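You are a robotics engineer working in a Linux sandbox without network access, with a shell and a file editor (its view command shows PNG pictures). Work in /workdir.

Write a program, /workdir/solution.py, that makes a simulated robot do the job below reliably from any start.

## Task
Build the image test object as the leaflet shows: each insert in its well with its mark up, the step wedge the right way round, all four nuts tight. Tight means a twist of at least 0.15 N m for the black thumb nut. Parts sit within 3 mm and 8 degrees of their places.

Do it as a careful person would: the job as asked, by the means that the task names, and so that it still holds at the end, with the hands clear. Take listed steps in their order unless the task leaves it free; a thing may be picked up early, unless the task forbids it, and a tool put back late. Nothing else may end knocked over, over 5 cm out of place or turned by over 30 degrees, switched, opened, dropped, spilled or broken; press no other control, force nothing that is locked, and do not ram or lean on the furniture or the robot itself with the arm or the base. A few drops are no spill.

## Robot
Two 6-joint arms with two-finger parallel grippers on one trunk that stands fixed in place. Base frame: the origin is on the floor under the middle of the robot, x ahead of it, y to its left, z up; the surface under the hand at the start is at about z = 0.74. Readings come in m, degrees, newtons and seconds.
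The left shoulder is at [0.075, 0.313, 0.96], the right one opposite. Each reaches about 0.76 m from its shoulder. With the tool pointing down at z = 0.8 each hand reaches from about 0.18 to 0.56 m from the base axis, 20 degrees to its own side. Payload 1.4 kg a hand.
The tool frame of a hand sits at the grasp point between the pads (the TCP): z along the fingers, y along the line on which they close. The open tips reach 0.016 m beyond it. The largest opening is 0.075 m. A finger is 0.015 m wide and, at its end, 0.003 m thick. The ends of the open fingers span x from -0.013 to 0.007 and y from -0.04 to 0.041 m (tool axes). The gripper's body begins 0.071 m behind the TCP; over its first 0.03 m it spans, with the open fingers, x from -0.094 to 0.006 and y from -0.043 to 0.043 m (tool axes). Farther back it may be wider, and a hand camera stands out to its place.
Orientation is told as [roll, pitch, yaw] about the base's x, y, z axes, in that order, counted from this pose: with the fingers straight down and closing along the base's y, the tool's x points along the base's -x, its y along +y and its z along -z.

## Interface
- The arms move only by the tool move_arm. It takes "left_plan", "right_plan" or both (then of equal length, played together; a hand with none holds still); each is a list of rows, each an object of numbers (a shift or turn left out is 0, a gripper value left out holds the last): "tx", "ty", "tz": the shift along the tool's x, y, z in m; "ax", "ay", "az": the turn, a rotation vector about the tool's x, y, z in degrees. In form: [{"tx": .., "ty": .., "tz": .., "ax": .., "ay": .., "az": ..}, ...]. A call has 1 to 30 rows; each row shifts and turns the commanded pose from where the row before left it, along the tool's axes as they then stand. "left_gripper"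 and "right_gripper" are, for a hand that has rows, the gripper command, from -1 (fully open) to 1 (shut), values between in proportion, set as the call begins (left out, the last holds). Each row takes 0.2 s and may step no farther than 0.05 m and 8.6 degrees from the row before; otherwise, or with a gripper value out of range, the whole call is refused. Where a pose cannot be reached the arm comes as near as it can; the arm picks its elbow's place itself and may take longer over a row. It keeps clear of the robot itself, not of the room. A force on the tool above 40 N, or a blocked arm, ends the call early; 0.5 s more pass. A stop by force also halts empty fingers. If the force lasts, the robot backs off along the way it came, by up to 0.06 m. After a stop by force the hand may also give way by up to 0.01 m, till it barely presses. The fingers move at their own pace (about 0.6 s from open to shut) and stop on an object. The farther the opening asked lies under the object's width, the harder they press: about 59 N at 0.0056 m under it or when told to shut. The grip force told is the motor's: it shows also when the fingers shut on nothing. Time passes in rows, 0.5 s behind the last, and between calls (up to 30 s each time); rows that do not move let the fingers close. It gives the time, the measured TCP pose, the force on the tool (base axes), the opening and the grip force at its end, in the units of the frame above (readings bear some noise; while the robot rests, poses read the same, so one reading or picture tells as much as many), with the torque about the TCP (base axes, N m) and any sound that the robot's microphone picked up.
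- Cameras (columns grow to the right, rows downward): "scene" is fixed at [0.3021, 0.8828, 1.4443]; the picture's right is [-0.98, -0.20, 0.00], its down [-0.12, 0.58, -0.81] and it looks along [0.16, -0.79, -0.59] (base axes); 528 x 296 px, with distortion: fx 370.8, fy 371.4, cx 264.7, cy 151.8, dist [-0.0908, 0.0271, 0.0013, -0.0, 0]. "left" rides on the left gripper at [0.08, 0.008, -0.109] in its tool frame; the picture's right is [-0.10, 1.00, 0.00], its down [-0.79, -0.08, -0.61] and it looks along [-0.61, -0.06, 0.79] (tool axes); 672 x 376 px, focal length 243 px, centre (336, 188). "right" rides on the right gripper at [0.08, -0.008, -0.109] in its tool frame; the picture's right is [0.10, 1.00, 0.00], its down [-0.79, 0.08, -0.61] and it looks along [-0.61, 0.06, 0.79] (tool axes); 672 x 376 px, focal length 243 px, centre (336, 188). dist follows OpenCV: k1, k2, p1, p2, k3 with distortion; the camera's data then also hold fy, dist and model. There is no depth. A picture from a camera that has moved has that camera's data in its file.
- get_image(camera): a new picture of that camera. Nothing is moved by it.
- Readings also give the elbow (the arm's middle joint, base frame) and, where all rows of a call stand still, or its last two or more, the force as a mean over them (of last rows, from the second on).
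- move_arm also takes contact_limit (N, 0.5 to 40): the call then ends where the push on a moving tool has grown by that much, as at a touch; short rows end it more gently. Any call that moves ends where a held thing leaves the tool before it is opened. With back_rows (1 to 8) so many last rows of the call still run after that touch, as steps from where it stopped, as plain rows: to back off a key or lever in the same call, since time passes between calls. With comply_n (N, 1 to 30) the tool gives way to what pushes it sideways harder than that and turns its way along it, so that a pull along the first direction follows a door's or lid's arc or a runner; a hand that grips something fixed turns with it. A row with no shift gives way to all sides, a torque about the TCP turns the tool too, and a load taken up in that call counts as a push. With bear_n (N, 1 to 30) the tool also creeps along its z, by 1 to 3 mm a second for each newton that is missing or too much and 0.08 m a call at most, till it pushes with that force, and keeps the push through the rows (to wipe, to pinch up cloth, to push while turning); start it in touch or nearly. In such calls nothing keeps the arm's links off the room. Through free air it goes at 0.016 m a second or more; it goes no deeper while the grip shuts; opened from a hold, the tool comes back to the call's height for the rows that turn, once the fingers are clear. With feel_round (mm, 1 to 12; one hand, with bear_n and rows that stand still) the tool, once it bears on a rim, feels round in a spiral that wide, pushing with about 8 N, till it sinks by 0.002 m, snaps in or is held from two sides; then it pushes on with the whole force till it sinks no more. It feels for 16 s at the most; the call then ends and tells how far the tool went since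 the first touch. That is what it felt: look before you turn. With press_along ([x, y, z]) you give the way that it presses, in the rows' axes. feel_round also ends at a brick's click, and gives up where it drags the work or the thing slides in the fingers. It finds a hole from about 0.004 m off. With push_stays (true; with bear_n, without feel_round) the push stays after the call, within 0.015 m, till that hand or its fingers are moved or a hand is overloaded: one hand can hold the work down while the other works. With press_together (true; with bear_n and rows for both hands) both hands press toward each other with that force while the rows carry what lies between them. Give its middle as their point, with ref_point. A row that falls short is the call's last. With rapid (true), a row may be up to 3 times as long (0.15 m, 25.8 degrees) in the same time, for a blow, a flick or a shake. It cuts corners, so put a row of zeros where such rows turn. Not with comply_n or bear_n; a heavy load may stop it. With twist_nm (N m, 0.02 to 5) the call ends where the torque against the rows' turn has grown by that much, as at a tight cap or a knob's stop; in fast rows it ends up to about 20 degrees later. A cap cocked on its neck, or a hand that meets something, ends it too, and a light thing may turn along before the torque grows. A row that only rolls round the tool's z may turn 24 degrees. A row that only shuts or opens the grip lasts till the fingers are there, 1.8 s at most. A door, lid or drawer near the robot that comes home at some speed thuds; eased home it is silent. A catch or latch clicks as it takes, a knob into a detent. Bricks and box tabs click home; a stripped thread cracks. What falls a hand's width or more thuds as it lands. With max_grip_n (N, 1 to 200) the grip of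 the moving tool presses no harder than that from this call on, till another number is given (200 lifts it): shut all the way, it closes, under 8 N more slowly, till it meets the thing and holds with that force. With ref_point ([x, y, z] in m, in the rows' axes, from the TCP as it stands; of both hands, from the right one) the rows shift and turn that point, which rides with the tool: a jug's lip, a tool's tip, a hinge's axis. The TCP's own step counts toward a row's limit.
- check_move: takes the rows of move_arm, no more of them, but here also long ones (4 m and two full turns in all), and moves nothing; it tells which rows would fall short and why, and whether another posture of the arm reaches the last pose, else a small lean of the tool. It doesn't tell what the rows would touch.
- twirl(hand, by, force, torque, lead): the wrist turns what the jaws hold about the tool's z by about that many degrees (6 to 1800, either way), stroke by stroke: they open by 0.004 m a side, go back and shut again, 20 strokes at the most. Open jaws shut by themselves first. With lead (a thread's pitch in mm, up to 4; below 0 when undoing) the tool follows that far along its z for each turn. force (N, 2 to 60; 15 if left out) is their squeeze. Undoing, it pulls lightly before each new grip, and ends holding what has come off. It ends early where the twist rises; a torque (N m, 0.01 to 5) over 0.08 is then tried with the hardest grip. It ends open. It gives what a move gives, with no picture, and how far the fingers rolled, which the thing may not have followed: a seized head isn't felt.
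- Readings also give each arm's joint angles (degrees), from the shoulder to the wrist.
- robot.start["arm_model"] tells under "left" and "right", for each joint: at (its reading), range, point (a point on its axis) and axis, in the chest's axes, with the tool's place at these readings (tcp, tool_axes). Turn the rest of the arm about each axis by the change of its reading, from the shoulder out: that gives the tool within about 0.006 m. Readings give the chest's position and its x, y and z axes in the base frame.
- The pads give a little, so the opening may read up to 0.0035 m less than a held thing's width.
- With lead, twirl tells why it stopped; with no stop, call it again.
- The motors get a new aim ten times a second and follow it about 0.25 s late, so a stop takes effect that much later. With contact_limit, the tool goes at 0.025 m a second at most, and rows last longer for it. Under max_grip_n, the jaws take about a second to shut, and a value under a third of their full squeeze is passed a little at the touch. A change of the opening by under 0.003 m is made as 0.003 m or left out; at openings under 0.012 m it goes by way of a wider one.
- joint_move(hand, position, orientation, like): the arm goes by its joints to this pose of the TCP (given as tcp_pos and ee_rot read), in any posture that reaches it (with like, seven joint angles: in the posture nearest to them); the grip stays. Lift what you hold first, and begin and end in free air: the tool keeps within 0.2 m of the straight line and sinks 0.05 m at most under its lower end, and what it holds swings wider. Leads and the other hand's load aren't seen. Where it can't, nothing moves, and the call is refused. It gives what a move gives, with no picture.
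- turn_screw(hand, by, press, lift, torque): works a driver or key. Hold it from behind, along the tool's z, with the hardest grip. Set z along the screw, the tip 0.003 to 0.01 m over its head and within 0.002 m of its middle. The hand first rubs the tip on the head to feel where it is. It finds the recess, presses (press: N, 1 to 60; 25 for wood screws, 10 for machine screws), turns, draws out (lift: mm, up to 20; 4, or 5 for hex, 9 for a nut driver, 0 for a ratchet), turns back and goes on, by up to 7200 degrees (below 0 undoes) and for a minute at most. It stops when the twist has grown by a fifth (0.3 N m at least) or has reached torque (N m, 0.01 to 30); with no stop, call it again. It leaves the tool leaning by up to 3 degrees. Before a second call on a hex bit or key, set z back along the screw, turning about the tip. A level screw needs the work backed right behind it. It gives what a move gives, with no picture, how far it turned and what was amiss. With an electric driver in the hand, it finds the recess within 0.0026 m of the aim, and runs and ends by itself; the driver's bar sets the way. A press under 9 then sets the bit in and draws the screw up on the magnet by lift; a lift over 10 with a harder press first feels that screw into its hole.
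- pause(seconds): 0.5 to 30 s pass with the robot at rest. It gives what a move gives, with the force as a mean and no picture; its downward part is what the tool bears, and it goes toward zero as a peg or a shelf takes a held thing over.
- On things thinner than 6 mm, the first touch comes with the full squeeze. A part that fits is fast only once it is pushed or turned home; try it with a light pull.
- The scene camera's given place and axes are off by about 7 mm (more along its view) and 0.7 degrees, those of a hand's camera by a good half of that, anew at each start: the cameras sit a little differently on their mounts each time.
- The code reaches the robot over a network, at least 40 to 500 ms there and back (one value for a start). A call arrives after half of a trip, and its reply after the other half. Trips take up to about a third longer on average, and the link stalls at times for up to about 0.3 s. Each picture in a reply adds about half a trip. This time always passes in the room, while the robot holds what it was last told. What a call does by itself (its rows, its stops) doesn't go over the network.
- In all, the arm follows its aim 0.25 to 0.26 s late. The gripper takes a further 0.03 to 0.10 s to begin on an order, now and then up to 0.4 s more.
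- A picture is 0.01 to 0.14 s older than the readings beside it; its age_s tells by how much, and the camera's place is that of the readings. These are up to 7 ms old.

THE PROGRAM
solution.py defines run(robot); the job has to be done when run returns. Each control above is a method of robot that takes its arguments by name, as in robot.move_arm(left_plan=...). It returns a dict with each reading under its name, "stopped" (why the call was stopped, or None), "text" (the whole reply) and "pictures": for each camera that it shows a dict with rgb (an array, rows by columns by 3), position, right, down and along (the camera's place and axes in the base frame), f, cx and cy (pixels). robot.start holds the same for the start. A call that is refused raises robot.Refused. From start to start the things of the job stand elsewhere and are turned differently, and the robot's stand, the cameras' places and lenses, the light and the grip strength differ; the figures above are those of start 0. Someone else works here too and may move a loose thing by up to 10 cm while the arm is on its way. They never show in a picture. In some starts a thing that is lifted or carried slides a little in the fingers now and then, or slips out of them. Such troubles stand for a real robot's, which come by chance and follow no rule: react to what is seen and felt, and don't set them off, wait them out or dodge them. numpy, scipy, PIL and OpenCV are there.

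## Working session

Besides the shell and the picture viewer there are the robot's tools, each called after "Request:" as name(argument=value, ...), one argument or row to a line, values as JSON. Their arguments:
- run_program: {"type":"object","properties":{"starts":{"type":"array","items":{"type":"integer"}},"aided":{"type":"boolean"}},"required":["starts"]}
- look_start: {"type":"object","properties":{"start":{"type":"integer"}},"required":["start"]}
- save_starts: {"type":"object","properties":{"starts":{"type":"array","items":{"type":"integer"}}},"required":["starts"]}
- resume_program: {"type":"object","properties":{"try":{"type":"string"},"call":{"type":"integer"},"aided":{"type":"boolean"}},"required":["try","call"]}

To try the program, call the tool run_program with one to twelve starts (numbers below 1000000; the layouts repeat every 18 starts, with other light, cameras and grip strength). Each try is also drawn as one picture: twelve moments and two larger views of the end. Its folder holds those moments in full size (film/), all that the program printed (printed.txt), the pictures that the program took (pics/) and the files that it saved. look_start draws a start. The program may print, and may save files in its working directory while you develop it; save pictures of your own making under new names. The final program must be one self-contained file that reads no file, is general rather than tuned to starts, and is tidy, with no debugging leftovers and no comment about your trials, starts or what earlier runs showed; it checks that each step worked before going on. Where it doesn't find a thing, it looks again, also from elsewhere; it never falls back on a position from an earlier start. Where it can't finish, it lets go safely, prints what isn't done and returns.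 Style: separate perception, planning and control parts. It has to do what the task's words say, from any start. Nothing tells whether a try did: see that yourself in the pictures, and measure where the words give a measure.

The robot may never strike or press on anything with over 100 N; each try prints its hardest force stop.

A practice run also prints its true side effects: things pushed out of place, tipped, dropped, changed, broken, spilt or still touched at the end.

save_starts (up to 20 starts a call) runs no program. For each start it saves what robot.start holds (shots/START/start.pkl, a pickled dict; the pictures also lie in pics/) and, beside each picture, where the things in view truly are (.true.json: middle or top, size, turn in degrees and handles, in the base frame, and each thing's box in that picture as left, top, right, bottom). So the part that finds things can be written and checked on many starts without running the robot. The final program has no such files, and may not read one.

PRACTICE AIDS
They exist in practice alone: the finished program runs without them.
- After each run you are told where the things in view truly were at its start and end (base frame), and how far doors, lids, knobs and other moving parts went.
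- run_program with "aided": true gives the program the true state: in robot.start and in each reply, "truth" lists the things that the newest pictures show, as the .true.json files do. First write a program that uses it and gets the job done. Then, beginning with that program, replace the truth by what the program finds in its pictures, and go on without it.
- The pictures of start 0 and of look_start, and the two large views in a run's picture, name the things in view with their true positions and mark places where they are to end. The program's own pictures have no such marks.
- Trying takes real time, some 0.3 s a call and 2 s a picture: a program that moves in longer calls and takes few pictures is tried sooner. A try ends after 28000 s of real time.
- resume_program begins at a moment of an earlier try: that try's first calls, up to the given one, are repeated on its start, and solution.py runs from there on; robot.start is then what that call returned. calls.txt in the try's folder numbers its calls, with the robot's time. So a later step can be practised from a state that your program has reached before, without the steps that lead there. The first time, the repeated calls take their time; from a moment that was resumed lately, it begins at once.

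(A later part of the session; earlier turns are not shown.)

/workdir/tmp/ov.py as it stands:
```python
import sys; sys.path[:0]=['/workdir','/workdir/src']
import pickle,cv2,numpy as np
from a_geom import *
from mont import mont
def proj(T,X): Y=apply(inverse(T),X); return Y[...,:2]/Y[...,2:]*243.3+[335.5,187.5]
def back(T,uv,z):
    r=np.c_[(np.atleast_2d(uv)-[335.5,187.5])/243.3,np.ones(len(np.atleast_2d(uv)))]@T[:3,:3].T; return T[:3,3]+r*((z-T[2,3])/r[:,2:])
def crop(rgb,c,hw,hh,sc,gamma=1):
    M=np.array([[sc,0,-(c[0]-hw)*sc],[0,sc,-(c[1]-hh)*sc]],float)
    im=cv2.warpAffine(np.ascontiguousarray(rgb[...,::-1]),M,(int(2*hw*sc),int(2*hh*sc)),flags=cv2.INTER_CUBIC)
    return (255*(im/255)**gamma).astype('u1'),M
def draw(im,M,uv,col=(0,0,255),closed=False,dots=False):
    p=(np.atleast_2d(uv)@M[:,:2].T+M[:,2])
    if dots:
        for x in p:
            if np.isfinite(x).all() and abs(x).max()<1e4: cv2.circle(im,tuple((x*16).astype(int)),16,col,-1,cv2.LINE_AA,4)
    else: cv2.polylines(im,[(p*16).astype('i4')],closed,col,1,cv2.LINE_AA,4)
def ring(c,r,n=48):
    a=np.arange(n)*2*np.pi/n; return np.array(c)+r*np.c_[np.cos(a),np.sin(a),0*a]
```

View /workdir/tmp/m.png

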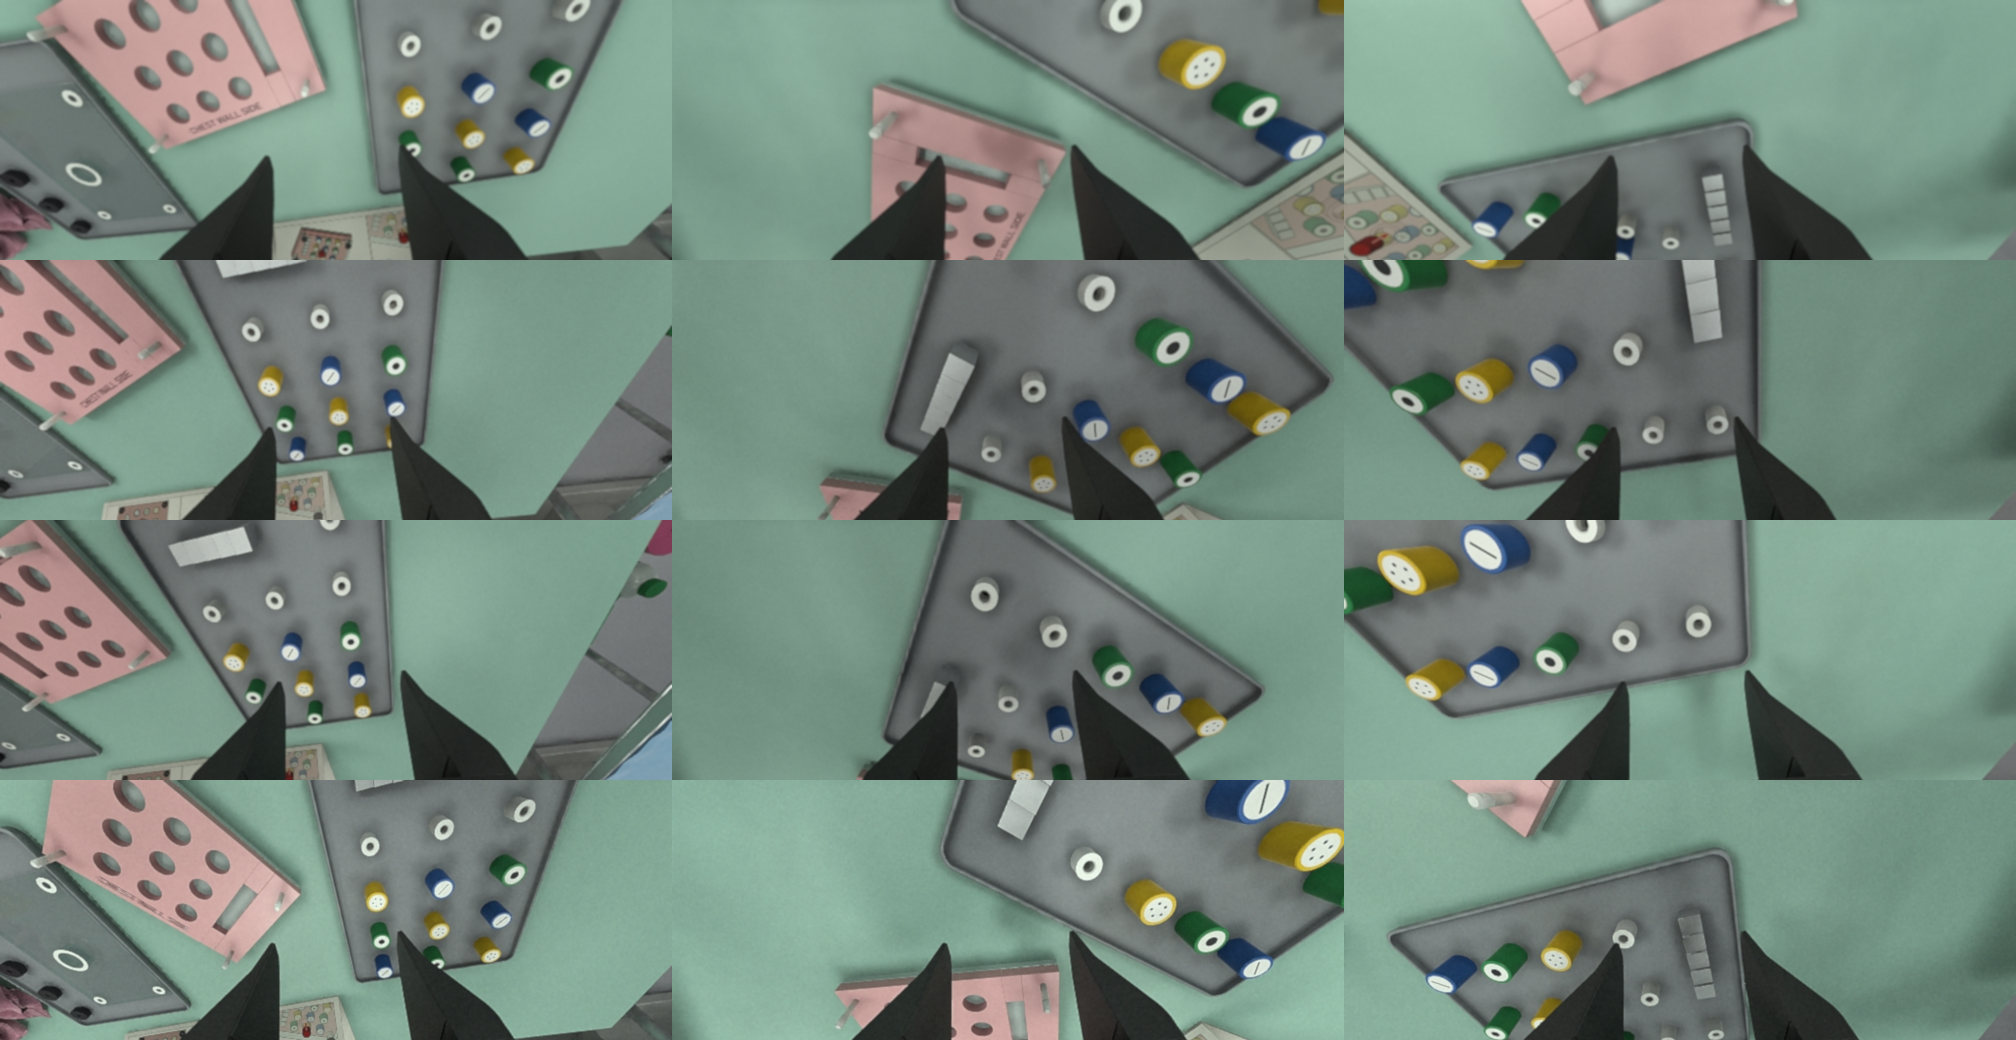

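```bash
cd /workdir; ls; wc -l src/*.py; cat src/a_geom.py
```

```text
__pycache__
core0.py
dev.py
devlog.py
dl.py
kin.py
mont.py
pics
runs
shots
show.py
solution.py
src
start0
tmp
vis.py
  143 src/a_geom.py
  198 src/b_edges.py
   67 src/c_plate.py
  107 src/f_model.py
  113 src/h_arm.py
  628 total
import math

import cv2
import numpy as np
from scipy.optimize import least_squares

# ----------------------------------------------------------------------------
# Geometry and kinematics (metres, degrees, 4x4 poses)
# ----------------------------------------------------------------------------

UP = np.array([0.0, 0.0, 1.0])
TOOL_DOWN = np.diag([-1.0, 1.0, -1.0])
JOINTS = [0, 1, 3, 4, 5, 6]


def turn(vector):
    """Rotation matrix of a rotation vector in degrees."""
    return cv2.Rodrigues(np.radians(np.asarray(vector, float)))[0]


def turn_of(matrix):
    """Rotation vector, in degrees, of a rotation matrix."""
    skew = 0.5 * np.array([matrix[2, 1] - matrix[1, 2], matrix[0, 2] - matrix[2, 0],
                           matrix[1, 0] - matrix[0, 1]])
    sine, cosine = np.linalg.norm(skew), 0.5 * (np.trace(matrix) - 1)
    if cosine < -0.9:
        return np.degrees(cv2.Rodrigues(np.ascontiguousarray(matrix))[0].ravel())
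    return np.degrees(skew * (math.atan2(sine, cosine) / sine if sine > 1e-9 else 1.0))


def pose(position=(0, 0, 0), rotation=None):
    out = np.eye(4)
    out[:3, 3] = position
    if rotation is not None:
        out[:3, :3] = rotation
    return out


def flat_pose(x, y, z, yaw):
    return pose((x, y, z), turn((0, 0, yaw)))


def tool_pose(position, yaw=0.0, tilt=0.0):
    """Fingers down, camera looking along yaw, finger tips swung forward by tilt."""
    return pose(position, turn((0, 0, yaw)) @ turn((0, -tilt, 0)) @ TOOL_DOWN)


def inverse(frame):
    return pose(-frame[:3, :3].T @ frame[:3, 3], frame[:3, :3].T)


def apply(frame, points):
    return np.asarray(points, float) @ frame[:3, :3].T + frame[:3, 3]


def shifted(frame, shift):
    return pose(frame[:3, 3] + shift, frame[:3, :3])


def nudged(frame, step):
    """The frame shifted by step[:3] and turned about its own origin by step[3:]."""
    return pose(frame[:3, 3] + step[:3], turn(step[3:6]) @ frame[:3, :3])


def difference(goal, frame):
    """The step that nudges frame onto goal."""
    return np.r_[goal[:3, 3] - frame[:3, 3], turn_of(goal[:3, :3] @ frame[:3, :3].T)]


def yaw_of(frame):
    return math.degrees(math.atan2(frame[1, 0], frame[0, 0]))


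def bearing(vector):
    return math.degrees(math.atan2(vector[1], vector[0]))


def heading(yaw):
    return np.array([math.cos(math.radians(yaw)), math.sin(math.radians(yaw)), 0.0])


def wrap(angle, period=360.0):
    return (angle + period / 2) % period - period / 2


def unit(vector):
    return vector / np.maximum(np.linalg.norm(vector, axis=-1, keepdims=True), 1e-12)


def orthonormal(matrix):
    left, _, right = np.linalg.svd(matrix)
    return left @ right


class Chain:
    """The arm as its motors read it."""

    def __init__(self, start, hand):
        model = start["arm_model"][hand]
        chest = pose(start["chest position"], orthonormal(np.array(start["chest axes"]).T))
        self.zero = np.array(model["at"])[JOINTS]
        self.limits = np.array(model["range"])[JOINTS]
        self.points = apply(chest, np.array(model["point"])[JOINTS])
        self.axes = unit(np.array(model["axis"])[JOINTS]) @ chest[:3, :3].T
        self.tool = chest @ pose(model["tcp"], orthonormal(np.array(model["tool_axes"]).T))
        self.twists = np.zeros((6, 4, 4))
        for twist, axis, point in zip(self.twists, self.axes, self.points):
            twist[:3, :3] = np.cross(np.eye(3), axis)
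            twist[:3, 3] = np.cross(point, axis)
        self.twists2 = self.twists @ self.twists

    def links(self, joints):
        angles = np.radians(joints - self.zero)[:, None, None]
        frames = np.eye(4) + np.sin(angles) * self.twists + (1 - np.cos(angles)) * self.twists2
        for i in range(1, 6):
            frames[i] = frames[i - 1] @ frames[i]
        return frames

    def forward(self, joints):
        return self.links(joints)[5] @ self.tool

    def jacobian(self, joints):
        """Tool pose and its shift (m) and turn (degrees) for a degree of each joint."""
        frames = self.links(joints)
        tool = frames[5] @ self.tool
        axes = np.einsum("ijk,ik->ij", frames[:, :3, :3], self.axes)
        points = np.einsum("ijk,ik->ij", frames[:, :3, :3], self.points) + frames[:, :3, 3]
        return tool, np.vstack([np.radians(np.cross(axes, tool[:3, 3] - points).T), axes.T])

    def solve(self, goal, seed):
        """Joint angles for a tool pose, near the seed; None where there are none."""
        weights = np.array([200.0, 200, 200, 1, 1, 1])
        joints = np.array(seed, float)
        for _ in range(40):
            tool, jacobian = self.jacobian(joints)
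            error = difference(goal, tool) * weights
            if np.abs(error).max() < 1e-3:
                return joints
            jacobian = jacobian * weights[:, None]
            step = np.linalg.solve(jacobian.T @ jacobian + 1e-4 * np.eye(6), jacobian.T @ error)
            joints += step * min(1.0, 20 / np.abs(step).max())
            joints[2] = max(joints[2], 15.0)
        return None
```

```bash
cd /workdir; cat src/b_edges.py src/c_plate.py
```

```text
from a_geom import *
# ----------------------------------------------------------------------------
# Perception: pictures, and fitting known shapes to their edges
# ----------------------------------------------------------------------------

GAMMA = 2.6


class View:
    """A picture in linear light, with the pose of its camera."""

    def __init__(self, picture, camera, gains=(1, 1, 1)):
        linear = (picture["rgb"].astype(np.float32) / 255) ** GAMMA * np.float32(gains)
        self.image = cv2.GaussianBlur(linear, (0, 0), 0.7)
        self.camera = camera
        self.focal = picture["f"]
        self.centre = np.array([picture["cx"], picture["cy"]]) - 0.5
        self.hidden = np.zeros(linear.shape[:2], np.uint8)

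    @property
    def eye(self):
        return self.camera[:3, 3]

    def project(self, points):
        local = (points - self.eye) @ self.camera[:3, :3]
        return local[..., :2] / np.maximum(local[..., 2:], 1e-3) * self.focal + self.centre

    def rays(self, pixels):
        flat = (np.asarray(pixels, float) - self.centre) / self.focal
        return np.concatenate([flat, np.ones(flat.shape[:-1] + (1,))], -1) @ self.camera[:3, :3].T

    def on_level(self, pixels, height):
        rays = self.rays(pixels)
        return self.eye + rays * ((height - self.eye[2]) / np.minimum(rays[..., 2:], -1e-3))

    def outline_mask(self, solids, margin=0):
        """Pixels covered by convex solids, each given by its corners."""
        mask = np.zeros_like(self.hidden)
        for corners in solids:
            corners = corners[(corners - self.eye) @ self.camera[:3, 2] > 0.02]
            if len(corners) > 2:
                hull = cv2.convexHull(np.round(self.project(corners)).astype(np.int32))
                cv2.fillConvexPoly(mask, hull, 1)
        return cv2.dilate(mask, np.ones((2 * margin + 1,) * 2, np.uint8))

    def from_above(self, grid):
        """Colours at a grid of points; not a number where they are out of sight."""
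        pixels = self.project(grid)
        colours = sample(self.image, pixels)
        colours[sample(self.hidden, pixels, 1) > 0] = np.nan
        return colours


def level_grid(centre, half, cell, height):
    steps = np.arange(-round(half / cell), round(half / cell) + 1) * cell
    x, y = np.meshgrid(steps + centre[0], steps + centre[1])
    return np.dstack([x, y, np.full_like(x, height)])


def sample(image, pixels, outside=np.nan):
    grid = pixels.reshape(-1, pixels.shape[-2], 2).astype(np.float32)
    values = cv2.remap(image, grid, None, cv2.INTER_LINEAR, borderMode=cv2.BORDER_CONSTANT,
                       borderValue=(outside,) * 4)
    return values.reshape(pixels.shape[:-1] + image.shape[2:])


def edges(points, along, outward, colour):
    """Rows of edge points: place, direction, outward side, and the colour that drops outward.

    A colour of zeros stands for a change of any kind.
    """
    return np.hstack(np.broadcast_arrays(np.atleast_2d(points), along, outward, colour))


def spokes(count):
    angles = (np.arange(count) + 0.5) * 2 * math.pi / count
    return np.c_[np.cos(angles), np.sin(angles), np.zeros(count)]


def circle_edges(centre, radius, colour, count=32):
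    out = spokes(count)
    return edges(np.array(centre) + radius * out, np.cross(UP, out), out, colour)


def line_edges(start, end, outward, colour, spacing=0.003):
    start, end = np.array(start, float), np.array(end, float)
    count = max(1, round(np.linalg.norm(end - start) / spacing))
    steps = (np.arange(count)[:, None] + 0.5) / count
    return edges(start + steps * (end - start), unit(end - start), outward, colour)


def rectangle_edges(centre, half_x, half_y, colour, spacing=0.004):
    rows = []
    for sign in (1, -1):
        for out, along in (((sign * half_x, 0, 0), (0, half_y - 0.002, 0)),
                           ((0, sign * half_y, 0), (half_x - 0.002, 0, 0))):
            middle = np.add(centre, out)
            rows.append(line_edges(middle - along, middle + along, unit(np.array(out)), colour,
                                   spacing))
    return np.vstack(rows)


def cylinder_edges(eye, radius, bottom, top, colour, centre=(0, 0), count=40):
    """The outline of an upright cylinder as seen from eye."""
    centre = np.array([centre[0], centre[1], 0.0])
    toward = (eye - centre) * (1, 1, 0)
    distance = max(np.linalg.norm(toward), 1e-6)
    facing = spokes(count) @ toward > radius
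    lower = circle_edges(centre + bottom * UP, radius, colour, count)
    upper = circle_edges(centre + top * UP, radius, colour, count)
    rows = [lower[facing] if eye[2] > bottom else lower[~facing],
            upper[~facing] if eye[2] > top else upper[facing]]
    if distance > 1.2 * radius:
        for sign in (1, -1):
            out = heading(bearing(toward) + sign * math.degrees(math.acos(radius / distance)))
            side = centre + radius * out
            rows.append(line_edges(side + bottom * UP, side + top * UP, out, colour, 0.002))
    return np.vstack(rows)


class EdgeMatch:
    """Where the edges of a shape at a given pose are found in one view."""

    def __init__(self, view, shape, frame, reach, hidden=None):
        rows = shape(apply(inverse(frame), view.eye))
        points = apply(frame, rows[:, :3])
        pixels = view.project(points)
        hidden = view.hidden if hidden is None else hidden
        keep = sample(hidden, pixels[None], 1)[0] == 0
        keep &= (points - view.eye) @ view.camera[:3, 2] > 0.03
        self.view, self.share = view, keep.mean()
        rows, points, pixels = rows[keep], points[keep], pixels[keep]
        self.local, self.normals, self.found = rows[:, :3], pixels, pixels
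        self.strength = np.zeros(len(rows))
        if not len(rows):
            return
        along = view.project(points + 1e-4 * rows[:, 3:6] @ frame[:3, :3].T) - pixels
        out = view.project(points + 1e-4 * rows[:, 6:9] @ frame[:3, :3].T) - pixels
        normals = unit(along[:, ::-1] * (1, -1))
        normals *= np.where((normals * out).sum(1) < 0, -1, 1)[:, None]
        offsets = np.arange(-reach - 1, reach + 1.01, 0.5)
        profiles = sample(view.image, pixels[:, None] + offsets[:, None] * normals[:, None])
        drops = np.nan_to_num(profiles[:, :-2] - profiles[:, 2:])
        colours = rows[:, 9:12]
        drops = np.where(colours.any(1)[:, None], np.einsum("nsc,nc->ns", drops, colours),
                         np.linalg.norm(drops, axis=2) / math.sqrt(3))
        offsets = offsets[1:-1]
        best = 1 + np.argmax((drops * np.exp(-0.5 * (offsets / reach) ** 2))[:, 1:-1], 1)
        index = np.arange(len(rows))
        before, peak, after = (drops[index, best + k] for k in (-1, 0, 1))
        bend = np.minimum(before - 2 * peak + after, -1e-9)
        shift = offsets[best] + np.clip(0.25 * (before - after) / bend, -0.5, 0.5)
        level = np.nan_to_num(profiles[index, best + 1].mean(1), nan=1.0)
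        valid = (peak >= before) & (peak >= after) & np.isfinite(profiles).all((1, 2))
        self.strength = np.where(valid, peak / (level + 0.01), 0)
        self.normals, self.found = normals, pixels + shift[:, None] * normals

    def misses(self, frame):
        """Distances in pixels from the found edges, and their slopes for a nudge of the frame."""
        view = self.view
        points = apply(frame, self.local)
        local = (points - view.eye) @ view.camera[:3, :3]
        flat = local[:, :2] / local[:, 2:]
        misses = ((flat * view.focal + view.centre - self.found) * self.normals).sum(1)
        slope = np.c_[self.normals, -(self.normals * flat).sum(1)] * view.focal / local[:, 2:]
        slope = slope @ view.camera[:3, :3].T
        return misses, np.c_[slope, np.radians(np.cross(points - frame[:3, 3], slope))]


class Fit:
    """The pose of a shape that best explains its edges in some views.

    spread holds the standard deviations of the guess (three shifts, three turns), in the axes
    of `axes`. support counts the edge points that agree with the result, and quality is their
    share of all that should show.
    """

    def __init__(self, views, shape, guess, spread, reaches=(6, 4, 2.5, 2), start=None,
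                 hidden=None, axes=np.eye(3), faint=0.04):
        basis = np.kron(np.eye(2), axes)
        prior = basis @ np.diag(1 / np.square(spread)) @ basis.T
        self.pose = guess if start is None else start
        masks = hidden or [None] * len(views)
        for reach in reaches:
            matches = [EdgeMatch(view, shape, self.pose, reach, mask)
                       for view, mask in zip(views, masks)]
            trust = np.clip(np.concatenate([m.strength for m in matches]) / faint - 0.5, 0, 1)
            for scale in (0.5 * reach, 0.3 * reach, 0.2 * reach, 0.2 * reach):
                misses, slopes = map(np.concatenate, zip(*(m.misses(self.pose) for m in matches)))
                weights = trust / (1 + (misses / scale) ** 2) / (0.3 + 0.1 * reach) ** 2
                self.information = slopes.T @ (slopes * weights[:, None]) + prior
                pull = prior @ difference(guess, self.pose) - slopes.T @ (weights * misses)
                self.pose = nudged(self.pose, np.linalg.solve(self.information, pull))
        self.matches, self.misses = matches, misses
        self.agree = trust * (np.abs(misses) < 0.8)
        self.support = self.agree.sum()
        self.quality = self.support / max(len(misses), 1)
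        self.deviation = np.sqrt(np.diag(np.linalg.inv(self.information)))
from b_edges import *
TABLE = 0.74
PLATE_TOP = 0.76
PLATE_HALF = np.array([0.1, 0.0675])
WELL_RADIUS, WELL_DEPTH = 0.0115, 0.01
WELLS = [(-0.016 + 0.038 * column, 0.038 * row) for column in (-1, 0, 1) for row in (-1, 0, 1)]
SLOT, SLOT_HALF = (0.05925, 0.0), (0.00875, 0.03675)
STUDS = [(x, y) for x in (-0.086, 0.086) for y in (-0.054, 0.054)]
STUD_RADIUS, STUD_HEIGHT = 0.003, 0.031
TABLE_COLOUR = np.array([0.72, 1.3, 0.98])
WORK_CENTRE = np.array([0.42, 0.0, TABLE])
PINK = (1, -0.3, 0)
ANY = (0, 0, 0)


def colour_gains(view):
    """White balance that gives the bare table its usual colour."""
    colours = view.from_above(level_grid(WORK_CENTRE - (0.08, 0, 0), 0.2, 0.005, TABLE))
    colours = colours[np.isfinite(colours).all(2)] + 1e-3
    shares = colours / colours.mean(1, keepdims=True)
    greenness = shares[:, 1] - shares[:, 0]
    return TABLE_COLOUR / np.median(shares[greenness >= np.percentile(greenness, 60)], 0)


def plate_shape(filled=()):
    """Edges of the plate's face; filled lists the wells that hold an insert."""
    holes = [circle_edges((*well, 0), WELL_RADIUS, ANY if well in filled else PINK, 24)
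             for well in WELLS]
    holes = np.vstack(holes + [rectangle_edges((*SLOT, 0), *SLOT_HALF, PINK)])
    holes[:, 6:9] *= -1
    rows = np.vstack([holes, rectangle_edges((0, 0, 0), *PLATE_HALF, PINK)])
    return lambda eye: rows


def plate_template(cell, yaw, scale):
    x, y, _ = np.moveaxis(level_grid((0, 0), 0.135, cell, 0) @ turn((0, 0, yaw)) / scale, 2, 0)
    beyond = np.maximum(np.abs(x) - PLATE_HALF[0], np.abs(y) - PLATE_HALF[1])
    template = np.select([beyond < 0, beyond < 0.014], [1.0, -1.0])
    for well in WELLS:
        template[np.hypot(x - well[0], y - well[1]) < WELL_RADIUS] = -2
    template[(np.abs(x - SLOT[0]) < SLOT_HALF[0]) & (np.abs(y) < SLOT_HALF[1])] = -2
    return np.float32(template / scale)


def plate_guesses(view, centre, distance, yaws):
    """The likeliest poses of the plate within some distance of centre, best first."""
    cell = 0.003
    grid = level_grid(centre, distance + 0.135, cell, PLATE_TOP)
    colours = view.from_above(grid)
    red, green = colours[..., 0], colours[..., 1]
    pink = np.nan_to_num(np.tanh(((red - green) / (red + green + 0.01) - 0.1) / 0.06))
    found = []
    for yaw in yaws:
        for scale in (0.9, 1.0, 1.1):
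            template = plate_template(cell, yaw, scale)
            _, score, _, (column, row) = cv2.minMaxLoc(cv2.matchTemplate(pink, template, cv2.TM_CCORR))
            middle = grid[row + len(template) // 2, column + len(template) // 2]
            found.append((score, flat_pose(*(view.eye + (middle - view.eye) / scale), yaw)))
    return [guess for _, guess in sorted(found, key=lambda entry: -entry[0])[:4]]


def find_plate(view, centre, distance, yaws=range(0, 360, 6)):
    """The plate's fit in a view whose camera is known only roughly; None if it does not show."""
    fits = [Fit([view], plate_shape(), guess, [0.02] * 3 + [5] * 3, (9, 7, 5, 4, 3, 2.5, 2, 2))
            for guess in plate_guesses(view, centre, distance, yaws)]
    best = max(fits, key=lambda fit: fit.support)
    return best if best.support > 130 and best.quality > 0.6 else None
```

```bash
cd /workdir; cat src/f_model.py src/h_arm.py; cat devlog.py dl.py solution.py
```

```text
from c_plate import *
STIFFNESS = np.radians([80.0, 80, 80, 10, 10, 10])
CAMERA_CUBE = np.array([(x, y, z) for x in (0.06, 0.11) for y in (-0.03, 0.03) for z in (-0.135, -0.09)])


def hand_solids(width):
    """The gripper at an opening as convex solids, in the tool frame."""
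    solids = [np.array([(x, y, z) for x in (-0.094, 0.006) for y in (-0.046, 0.046)
                        for z in (-0.062, -0.11)])]
    for side in (1, -1):
        tip, knee, root = ([(x, side * (width / 2 + y), z) for x in (back, 0.006) for y in (0, thick)]
                           for z, back, thick in ((0.016, -0.005, 0.002), (-0.008, -0.024, 0.005),
                                                  (-0.068, -0.072, 0.026)))
        solids += [np.array(tip + knee), np.array(knee + root)]
    return solids


def read_pose(reply, hand):
    roll, pitch, yaw = reply[hand + "_ee_rot"]
    rotation = turn((0, 0, yaw)) @ turn((0, pitch, 0)) @ turn((roll, 0, 0)) @ TOOL_DOWN
    return pose(reply[hand + "_tcp_pos"], rotation)


class ArmModel:
    """The arm as it truly is: its chain with joint offsets, a base shift and a camera mount."""

    SPREADS = np.array([0.3, 1, 1, 3, 3, 1.5] + [0.005] * 3 + [0.0025] * 3 + [0.5] * 3)

    def __init__(self, start, hand):
        self.chain = Chain(start, hand)
        self.side = 1 if hand == "left" else -1
        picture = start["pictures"][hand]
        axes = orthonormal(np.array([picture["right"], picture["down"], picture["along"]]).T)
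        self.given_mount = inverse(read_pose(start, hand)) @ pose(picture["position"], axes)
        self.adjust(np.zeros(15))

    def adjust(self, errors):
        self.errors, self.offsets, self.shift = errors, errors[:6], errors[6:9]
        self.mount = nudged(self.given_mount, errors[9:])

    def tool(self, joints):
        return shifted(self.chain.forward(joints + self.offsets), self.shift)

    def camera(self, joints):
        return self.tool(joints) @ self.mount

    def azimuth(self, point):
        return bearing(point[:2] - self.chain.points[0, :2])

    def distance(self, point):
        return np.linalg.norm(point[:2] - self.chain.points[0, :2])

    def solve(self, goal, seed=None, elbow=20, margin=3):
        """Joint readings that put the tool at goal with the elbow bent; None if there are none."""
        if seed is None:
            azimuth = self.azimuth(goal[:3, 3])
            roll = wrap(bearing(goal[:3, 1]) - 90 - azimuth)
            seed = np.array([-self.side * azimuth, 45, 70, 60, 90, self.side * roll])
        joints = self.chain.solve(shifted(goal, -self.shift), seed + self.offsets)
        if joints is None:
            return None
        joints = joints - self.offsets
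        low, high = self.chain.limits.T
        within = (joints > low + margin).all() and (joints < high - margin).all()
        return joints if within and joints[2] > elbow else None

    def lean(self, joints, force):
        """How far the soft joints must be aimed past their place to exert a force at the tool."""
        return np.degrees(self.chain.jacobian(joints + self.offsets)[1][:3].T @ force) / STIFFNESS


def calibrate(models, sightings):
    """Adjusts the arm models so that all sightings of the plate agree.

    A sighting holds an arm's model, its joints, the plate's pose in its camera and the number
    of the place where the plate then lay. Returns each sighting's misfit and the last plate pose.
    """
    starts = {place: model.camera(joints) @ seen for model, joints, seen, place in sightings}
    weights = np.array([1 / 0.0007] * 3 + [1 / 0.2] * 3)

    def unpack(values):
        for model, errors in zip(models, values[:30].reshape(2, 15)):
            model.adjust(errors * model.SPREADS)
        return {place: flat_pose(*(start[:2, 3] + 0.001 * step[:2]), PLATE_TOP, yaw_of(start) + step[2])
                for (place, start), step in zip(starts.items(), values[30:].reshape(-1, 3))}

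    def misfits(values):
        plates = unpack(values)
        return np.concatenate([difference(model.camera(joints) @ seen, plates[place]) * weights
                               for model, joints, seen, place in sightings] + [values[:30]])

    first = np.concatenate([model.errors / model.SPREADS for model in models] + [np.zeros(3 * len(starts))])
    result = least_squares(misfits, first, loss="soft_l1", f_scale=2, xtol=1e-4, ftol=1e-4)
    plates = unpack(result.x)
    return np.linalg.norm(result.fun[:-30].reshape(-1, 6), axis=1), plates[sightings[-1][3]]


def viewpoint(model, target, height, yaw):
    """Joints from which the camera, that high above target, sees it clear of the fingers."""
    for tilt in range(0, 45, 5):
        tool = tool_pose((0, 0, 0), yaw, tilt)
        ray = tool[:3, :3] @ (-0.3, 0, 0.95)
        eye = target - ray * height / -ray[2]
        joints = model.solve(shifted(tool, eye - tool[:3, :3] @ model.mount[:3, 3]), elbow=28)
        if joints is not None:
            return joints
    return None
from f_model import *
OPEN = 0.075


class Halted(Exception):
    """A move ended before its last row."""


class Arm:
    """Moves one arm along joint paths, making up for the friction in its joints."""

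    def __init__(self, robot, hand):
        self.robot, self.hand = robot, hand
        self.model = ArmModel(robot.start, hand)
        self.gains = np.ones(3)
        self.lags = np.array([[-0.33, -0.7, -0.45, -0.35, -0.45, -0.42], [0.27, 0.7, 0.35, 0.4, 0.45, 0.42]])
        self.load = np.zeros(3)
        self.read(robot.start)
        self.anchor()

    def read(self, reply):
        self.reply = reply
        joints = np.array(reply[self.hand + "_joint angles"])[JOINTS]
        tool, jacobian = self.model.chain.jacobian(joints)
        weights = np.array([1000.0] * 3 + [1] * 3)
        system = np.vstack([jacobian * weights[:, None], np.eye(6)])
        wanted = np.r_[difference(read_pose(reply, self.hand), tool) * weights, np.zeros(6)]
        self.joints = joints + np.linalg.lstsq(system, wanted, rcond=None)[0]
        self.width = reply[self.hand + "_grip_width"]

    @property
    def tool(self):
        return self.model.tool(self.joints)

    def anchor(self):
        """Sets the commanded pose to the present one, so that it is known exactly."""
        reply, hand = self.reply, self.hand
        self.command, self.aim, self.lead = read_pose(reply, hand), self.joints, np.zeros(6)
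        self.read(self.robot.joint_move(hand=hand, position=list(reply[hand + "_tcp_pos"]),
                                        orientation=list(reply[hand + "_ee_rot"]),
                                        like=list(reply[hand + "_joint angles"])))

    def commands(self, path, pushes, relax):
        """Joint commands that lead the path by friction and by the forces to be exerted."""
        middle, band = self.lags.mean(0), np.diff(self.lags, axis=0)[0] / 2
        commands = []
        for joints, push in zip(path, np.broadcast_to(pushes, (len(path), 3))):
            step = joints - self.aim
            self.aim, self.lead = joints, np.where(np.abs(step) > 0.01, np.sign(step), self.lead)
            rest = joints + middle + self.model.lean(joints, push + self.load)
            commands.append(rest + band * self.lead)
        if relax:
            commands += [commands[-1], rest]
            self.lead = np.zeros(6)
        return commands

    def rows(self, commands, scale):
        """The rows for joint commands, rounded as the robot rounds them, with the poses they give."""
        rows, reached = [], self.command
        for joints in commands:
            start, goal = reached, self.model.chain.forward(joints)
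            whole = difference(goal, start)
            count = int(max(np.linalg.norm(whole[:3]) / 0.049, np.linalg.norm(whole[3:]) / 8.5) / scale) + 1
            for part in range(1, count + 1):
                step = inverse(reached) @ nudged(start, whole * part / count)
                shift, spin = np.round(step[:3, 3], 4), np.round(turn_of(step[:3, :3]), 2)
                reached = reached @ pose(shift, turn(spin))
                row = dict(zip(("tx", "ty", "tz", "ax", "ay", "az"), np.r_[shift, spin].tolist()))
                rows.append((row, reached))
        return rows

    def play(self, path, width=None, push=0.0, relax=True, **options):
        rows = self.rows(self.commands(path, push, relax), 3 if options.get("rapid") else 1)
        if width is not None:
            options[self.hand + "_gripper"] = float(np.clip(1 - 2 * width / OPEN, -1, 1))
        for first in range(0, len(rows), 30):
            plan, poses = zip(*rows[first:first + 30])
            self.read(self.robot.move_arm(**{self.hand + "_plan": list(plan)}, **options))
            self.command = poses[-1]
            if self.reply["stopped"] or "out of reach" in self.reply["text"]:
                self.command, self.aim = read_pose(self.reply, self.hand), self.joints
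                raise Halted(self.reply["stopped"] or "out of reach")

    def sweep(self, goal, start=None):
        """A smooth joint path that does not sag below the line between its ends."""
        start = self.aim if start is None else start
        tools = [self.model.tool(start + (goal - start) * share) for share in np.linspace(0, 1, 7)]
        steps = np.array([difference(after, before) for before, after in zip(tools, tools[1:])])
        length = np.maximum(np.linalg.norm(steps[:, :3], axis=1) / 0.036, np.linalg.norm(steps[:, 3:], axis=1) / 7)
        path = []
        for share in eased(6 * length.max()):
            joints = start + (goal - start) * share
            tool = self.model.tool(joints)
            sag = tools[0][2, 3] + share * (tools[-1][2, 3] - tools[0][2, 3]) - tool[2, 3]
            raised = self.model.solve(shifted(tool, sag * UP), joints) if sag > 0.002 else None
            path.append(joints if raised is None else raised)
        return path

    def look(self):
        picture = self.robot.get_image(camera=self.hand)["pictures"][self.hand]
        view = View(picture, self.model.camera(self.joints), self.gains)
        view.joints, view.model = self.joints, self.model
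        view.hidden = view.outline_mask([apply(self.tool, solid) for solid in hand_solids(self.width)], 7)
        return view


def eased(steps):
    """Shares of a way that is that many full steps long, slow at both ends."""
    count = max(1, math.ceil(steps) + 1)
    sizes = np.minimum(1, np.minimum((np.arange(count) + 1) / 2, (count - np.arange(count) - 0.3) / 2))
    while steps / sizes.sum() > 1:
        sizes = np.insert(sizes, len(sizes) // 2, 1)
    return np.cumsum(sizes) / sizes.sum()
"""Development-only logging: wraps the robot and Arm.look."""
import pickle, time, cv2, numpy as np
LOG=[]; CALLS=[0]; LAST={}
class Spy:
    def __init__(s,r): s.r=r; s.start=r.start; s.Refused=r.Refused
    def __getattr__(s,n):
        f=getattr(s.r,n)
        def g(**k):
            CALLS[0]+=1; d=f(**k); LAST[n]=d; LAST['any']=d
            if 'clock' in d: LAST['clock']=d['clock']
            return d
        return g
def hook(Arm):
    look=Arm.look
    def look2(s,*a,**k):
        v=look(s,*a,**k); d=LAST['get_image']; import sys
        f=sys._getframe(1); tag=f.f_code.co_name+'<'+f.f_back.f_code.co_name
        v.index=len(LOG)
        LOG.append(dict(tag=tag,h=s.hand,q=s.joints,w=s.width,png=cv2.imencode('.png',d['pictures'][s.hand]['rgb'])[1],f=v.focal,cam=v.camera,tool=s.tool,gains=s.gains,errors=s.model.errors,truth=d.get('truth'),call=CALLS[0],clock=LAST.get('clock')))
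        return v
    Arm.look=look2
def save(**k): pickle.dump(dict(log=LOG,**k),open('log.pkl','wb'))
"""dev: load logs"""
import sys,pickle,glob; sys.path[:0]=['/workdir','/workdir/src','/workdir/tmp']
from ov import crop,draw,ring,mont
import importlib,os
for f in sorted(os.listdir('/workdir/src')):
    if f.endswith('.py'): globals().update({k:v for k,v in vars(importlib.import_module(f[:-3])).items() if not k.startswith('__')})
np.set_printoptions(precision=2,suppress=True,linewidth=200)
def load(run):
    D=pickle.load(open(glob.glob('/workdir/runs/%s*/log.pkl'%run)[0] if not run.endswith('pkl') else run,'rb'))
    for l in D['log']: l['rgb']=cv2.imdecode(l['png'],1)
    return D
def mkview(l,D=None):
    cam,tool=l['cam'],l['tool']
    if D:
        m=ArmModel(D['start'],l['h']); m.adjust(D['errors'][l['h']=='right']); cam,tool=m.camera(l['q']),m.tool(l['q'])
    v=View(dict(rgb=l['rgb'],f=l['f'],cx=336,cy=188),cam,l['gains']); v.hidden=v.outline_mask([apply(tool,s) for s in hand_solids(l['w'])],7); v.tool=tool; v.l=l
    return v
def show(v): return (255*np.clip(v.image,0,1)**(1/2.6)).astype('u1')
import sys; sys.path[:0]=['/workdir','/workdir/src']
from h_arm import *
import devlog; devlog.hook(Arm)
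np.set_printoptions(precision=2,suppress=True,linewidth=200)
def run(robot):
    robot=devlog.Spy(robot); arms=[Arm(robot,h) for h in ('left','right')]; S=[]; moves=[]
    def go(a,q):
        q0=a.aim; a.play(a.sweep(q)); moves.append((a.hand,q0,q,a.joints))
    def park(a): go(a,np.array([-25,15,90,70,90,0.]))
    try:
        park(arms[1]); P=None
        for a in arms:
            m=a.model
            go(a,viewpoint(m,np.array([.47,0,.76]),.27,m.azimuth(WORK_CENTRE)+m.side*30)); v=a.look(); a.gains=colour_gains(v); v.image*=np.float32(a.gains); devlog.LOG[-1]['gains']=a.gains
            f=find_plate(v,WORK_CENTRE,.2); print(a.hand,a.gains,f and (round(f.support),round(f.quality,2)))
            P=f.pose; S.append((m,a.joints,inverse(v.camera)@f.pose,0)); _,P=calibrate([x.model for x in arms],S); az=m.azimuth(P[:3,3])
            for dy,h in ((75,.19),(25,.15),(-25,.2),(-75,.17)):
                q=viewpoint(m,P[:3,3],h,az+m.side*dy)
                if q is None: print('no view'); continue
                go(a,q); v=a.look(); f=find_plate(v,P[:3,3],.04,yaw_of(P)+np.arange(-8,9,4))
                if f: S.append((m,a.joints,inverse(v.camera)@f.pose,0)); r,P=calibrate([x.model for x in arms],S)
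                else: print('miss')
            print(r,m.errors[:6],m.errors[6:12]*1e3,m.errors[12:])
            for tg,h,dy in (((.3,m.side*.12,.74),.28,0),((.53,m.side*.25,.75),.25,0),((.58,m.side*.27,.75),.2,60),((.47,m.side*.25,.75),.17,-50),((.45,m.side*.25,.75),.17,90)):
                tg=np.array(tg); q=viewpoint(m,tg,h,m.azimuth(tg)+dy)
                if q is None: print('no view',tg); continue
                go(a,q); a.look()
            park(a)
    finally: devlog.save(moves=moves,errors=[a.model.errors for a in arms],start=robot.start)
```

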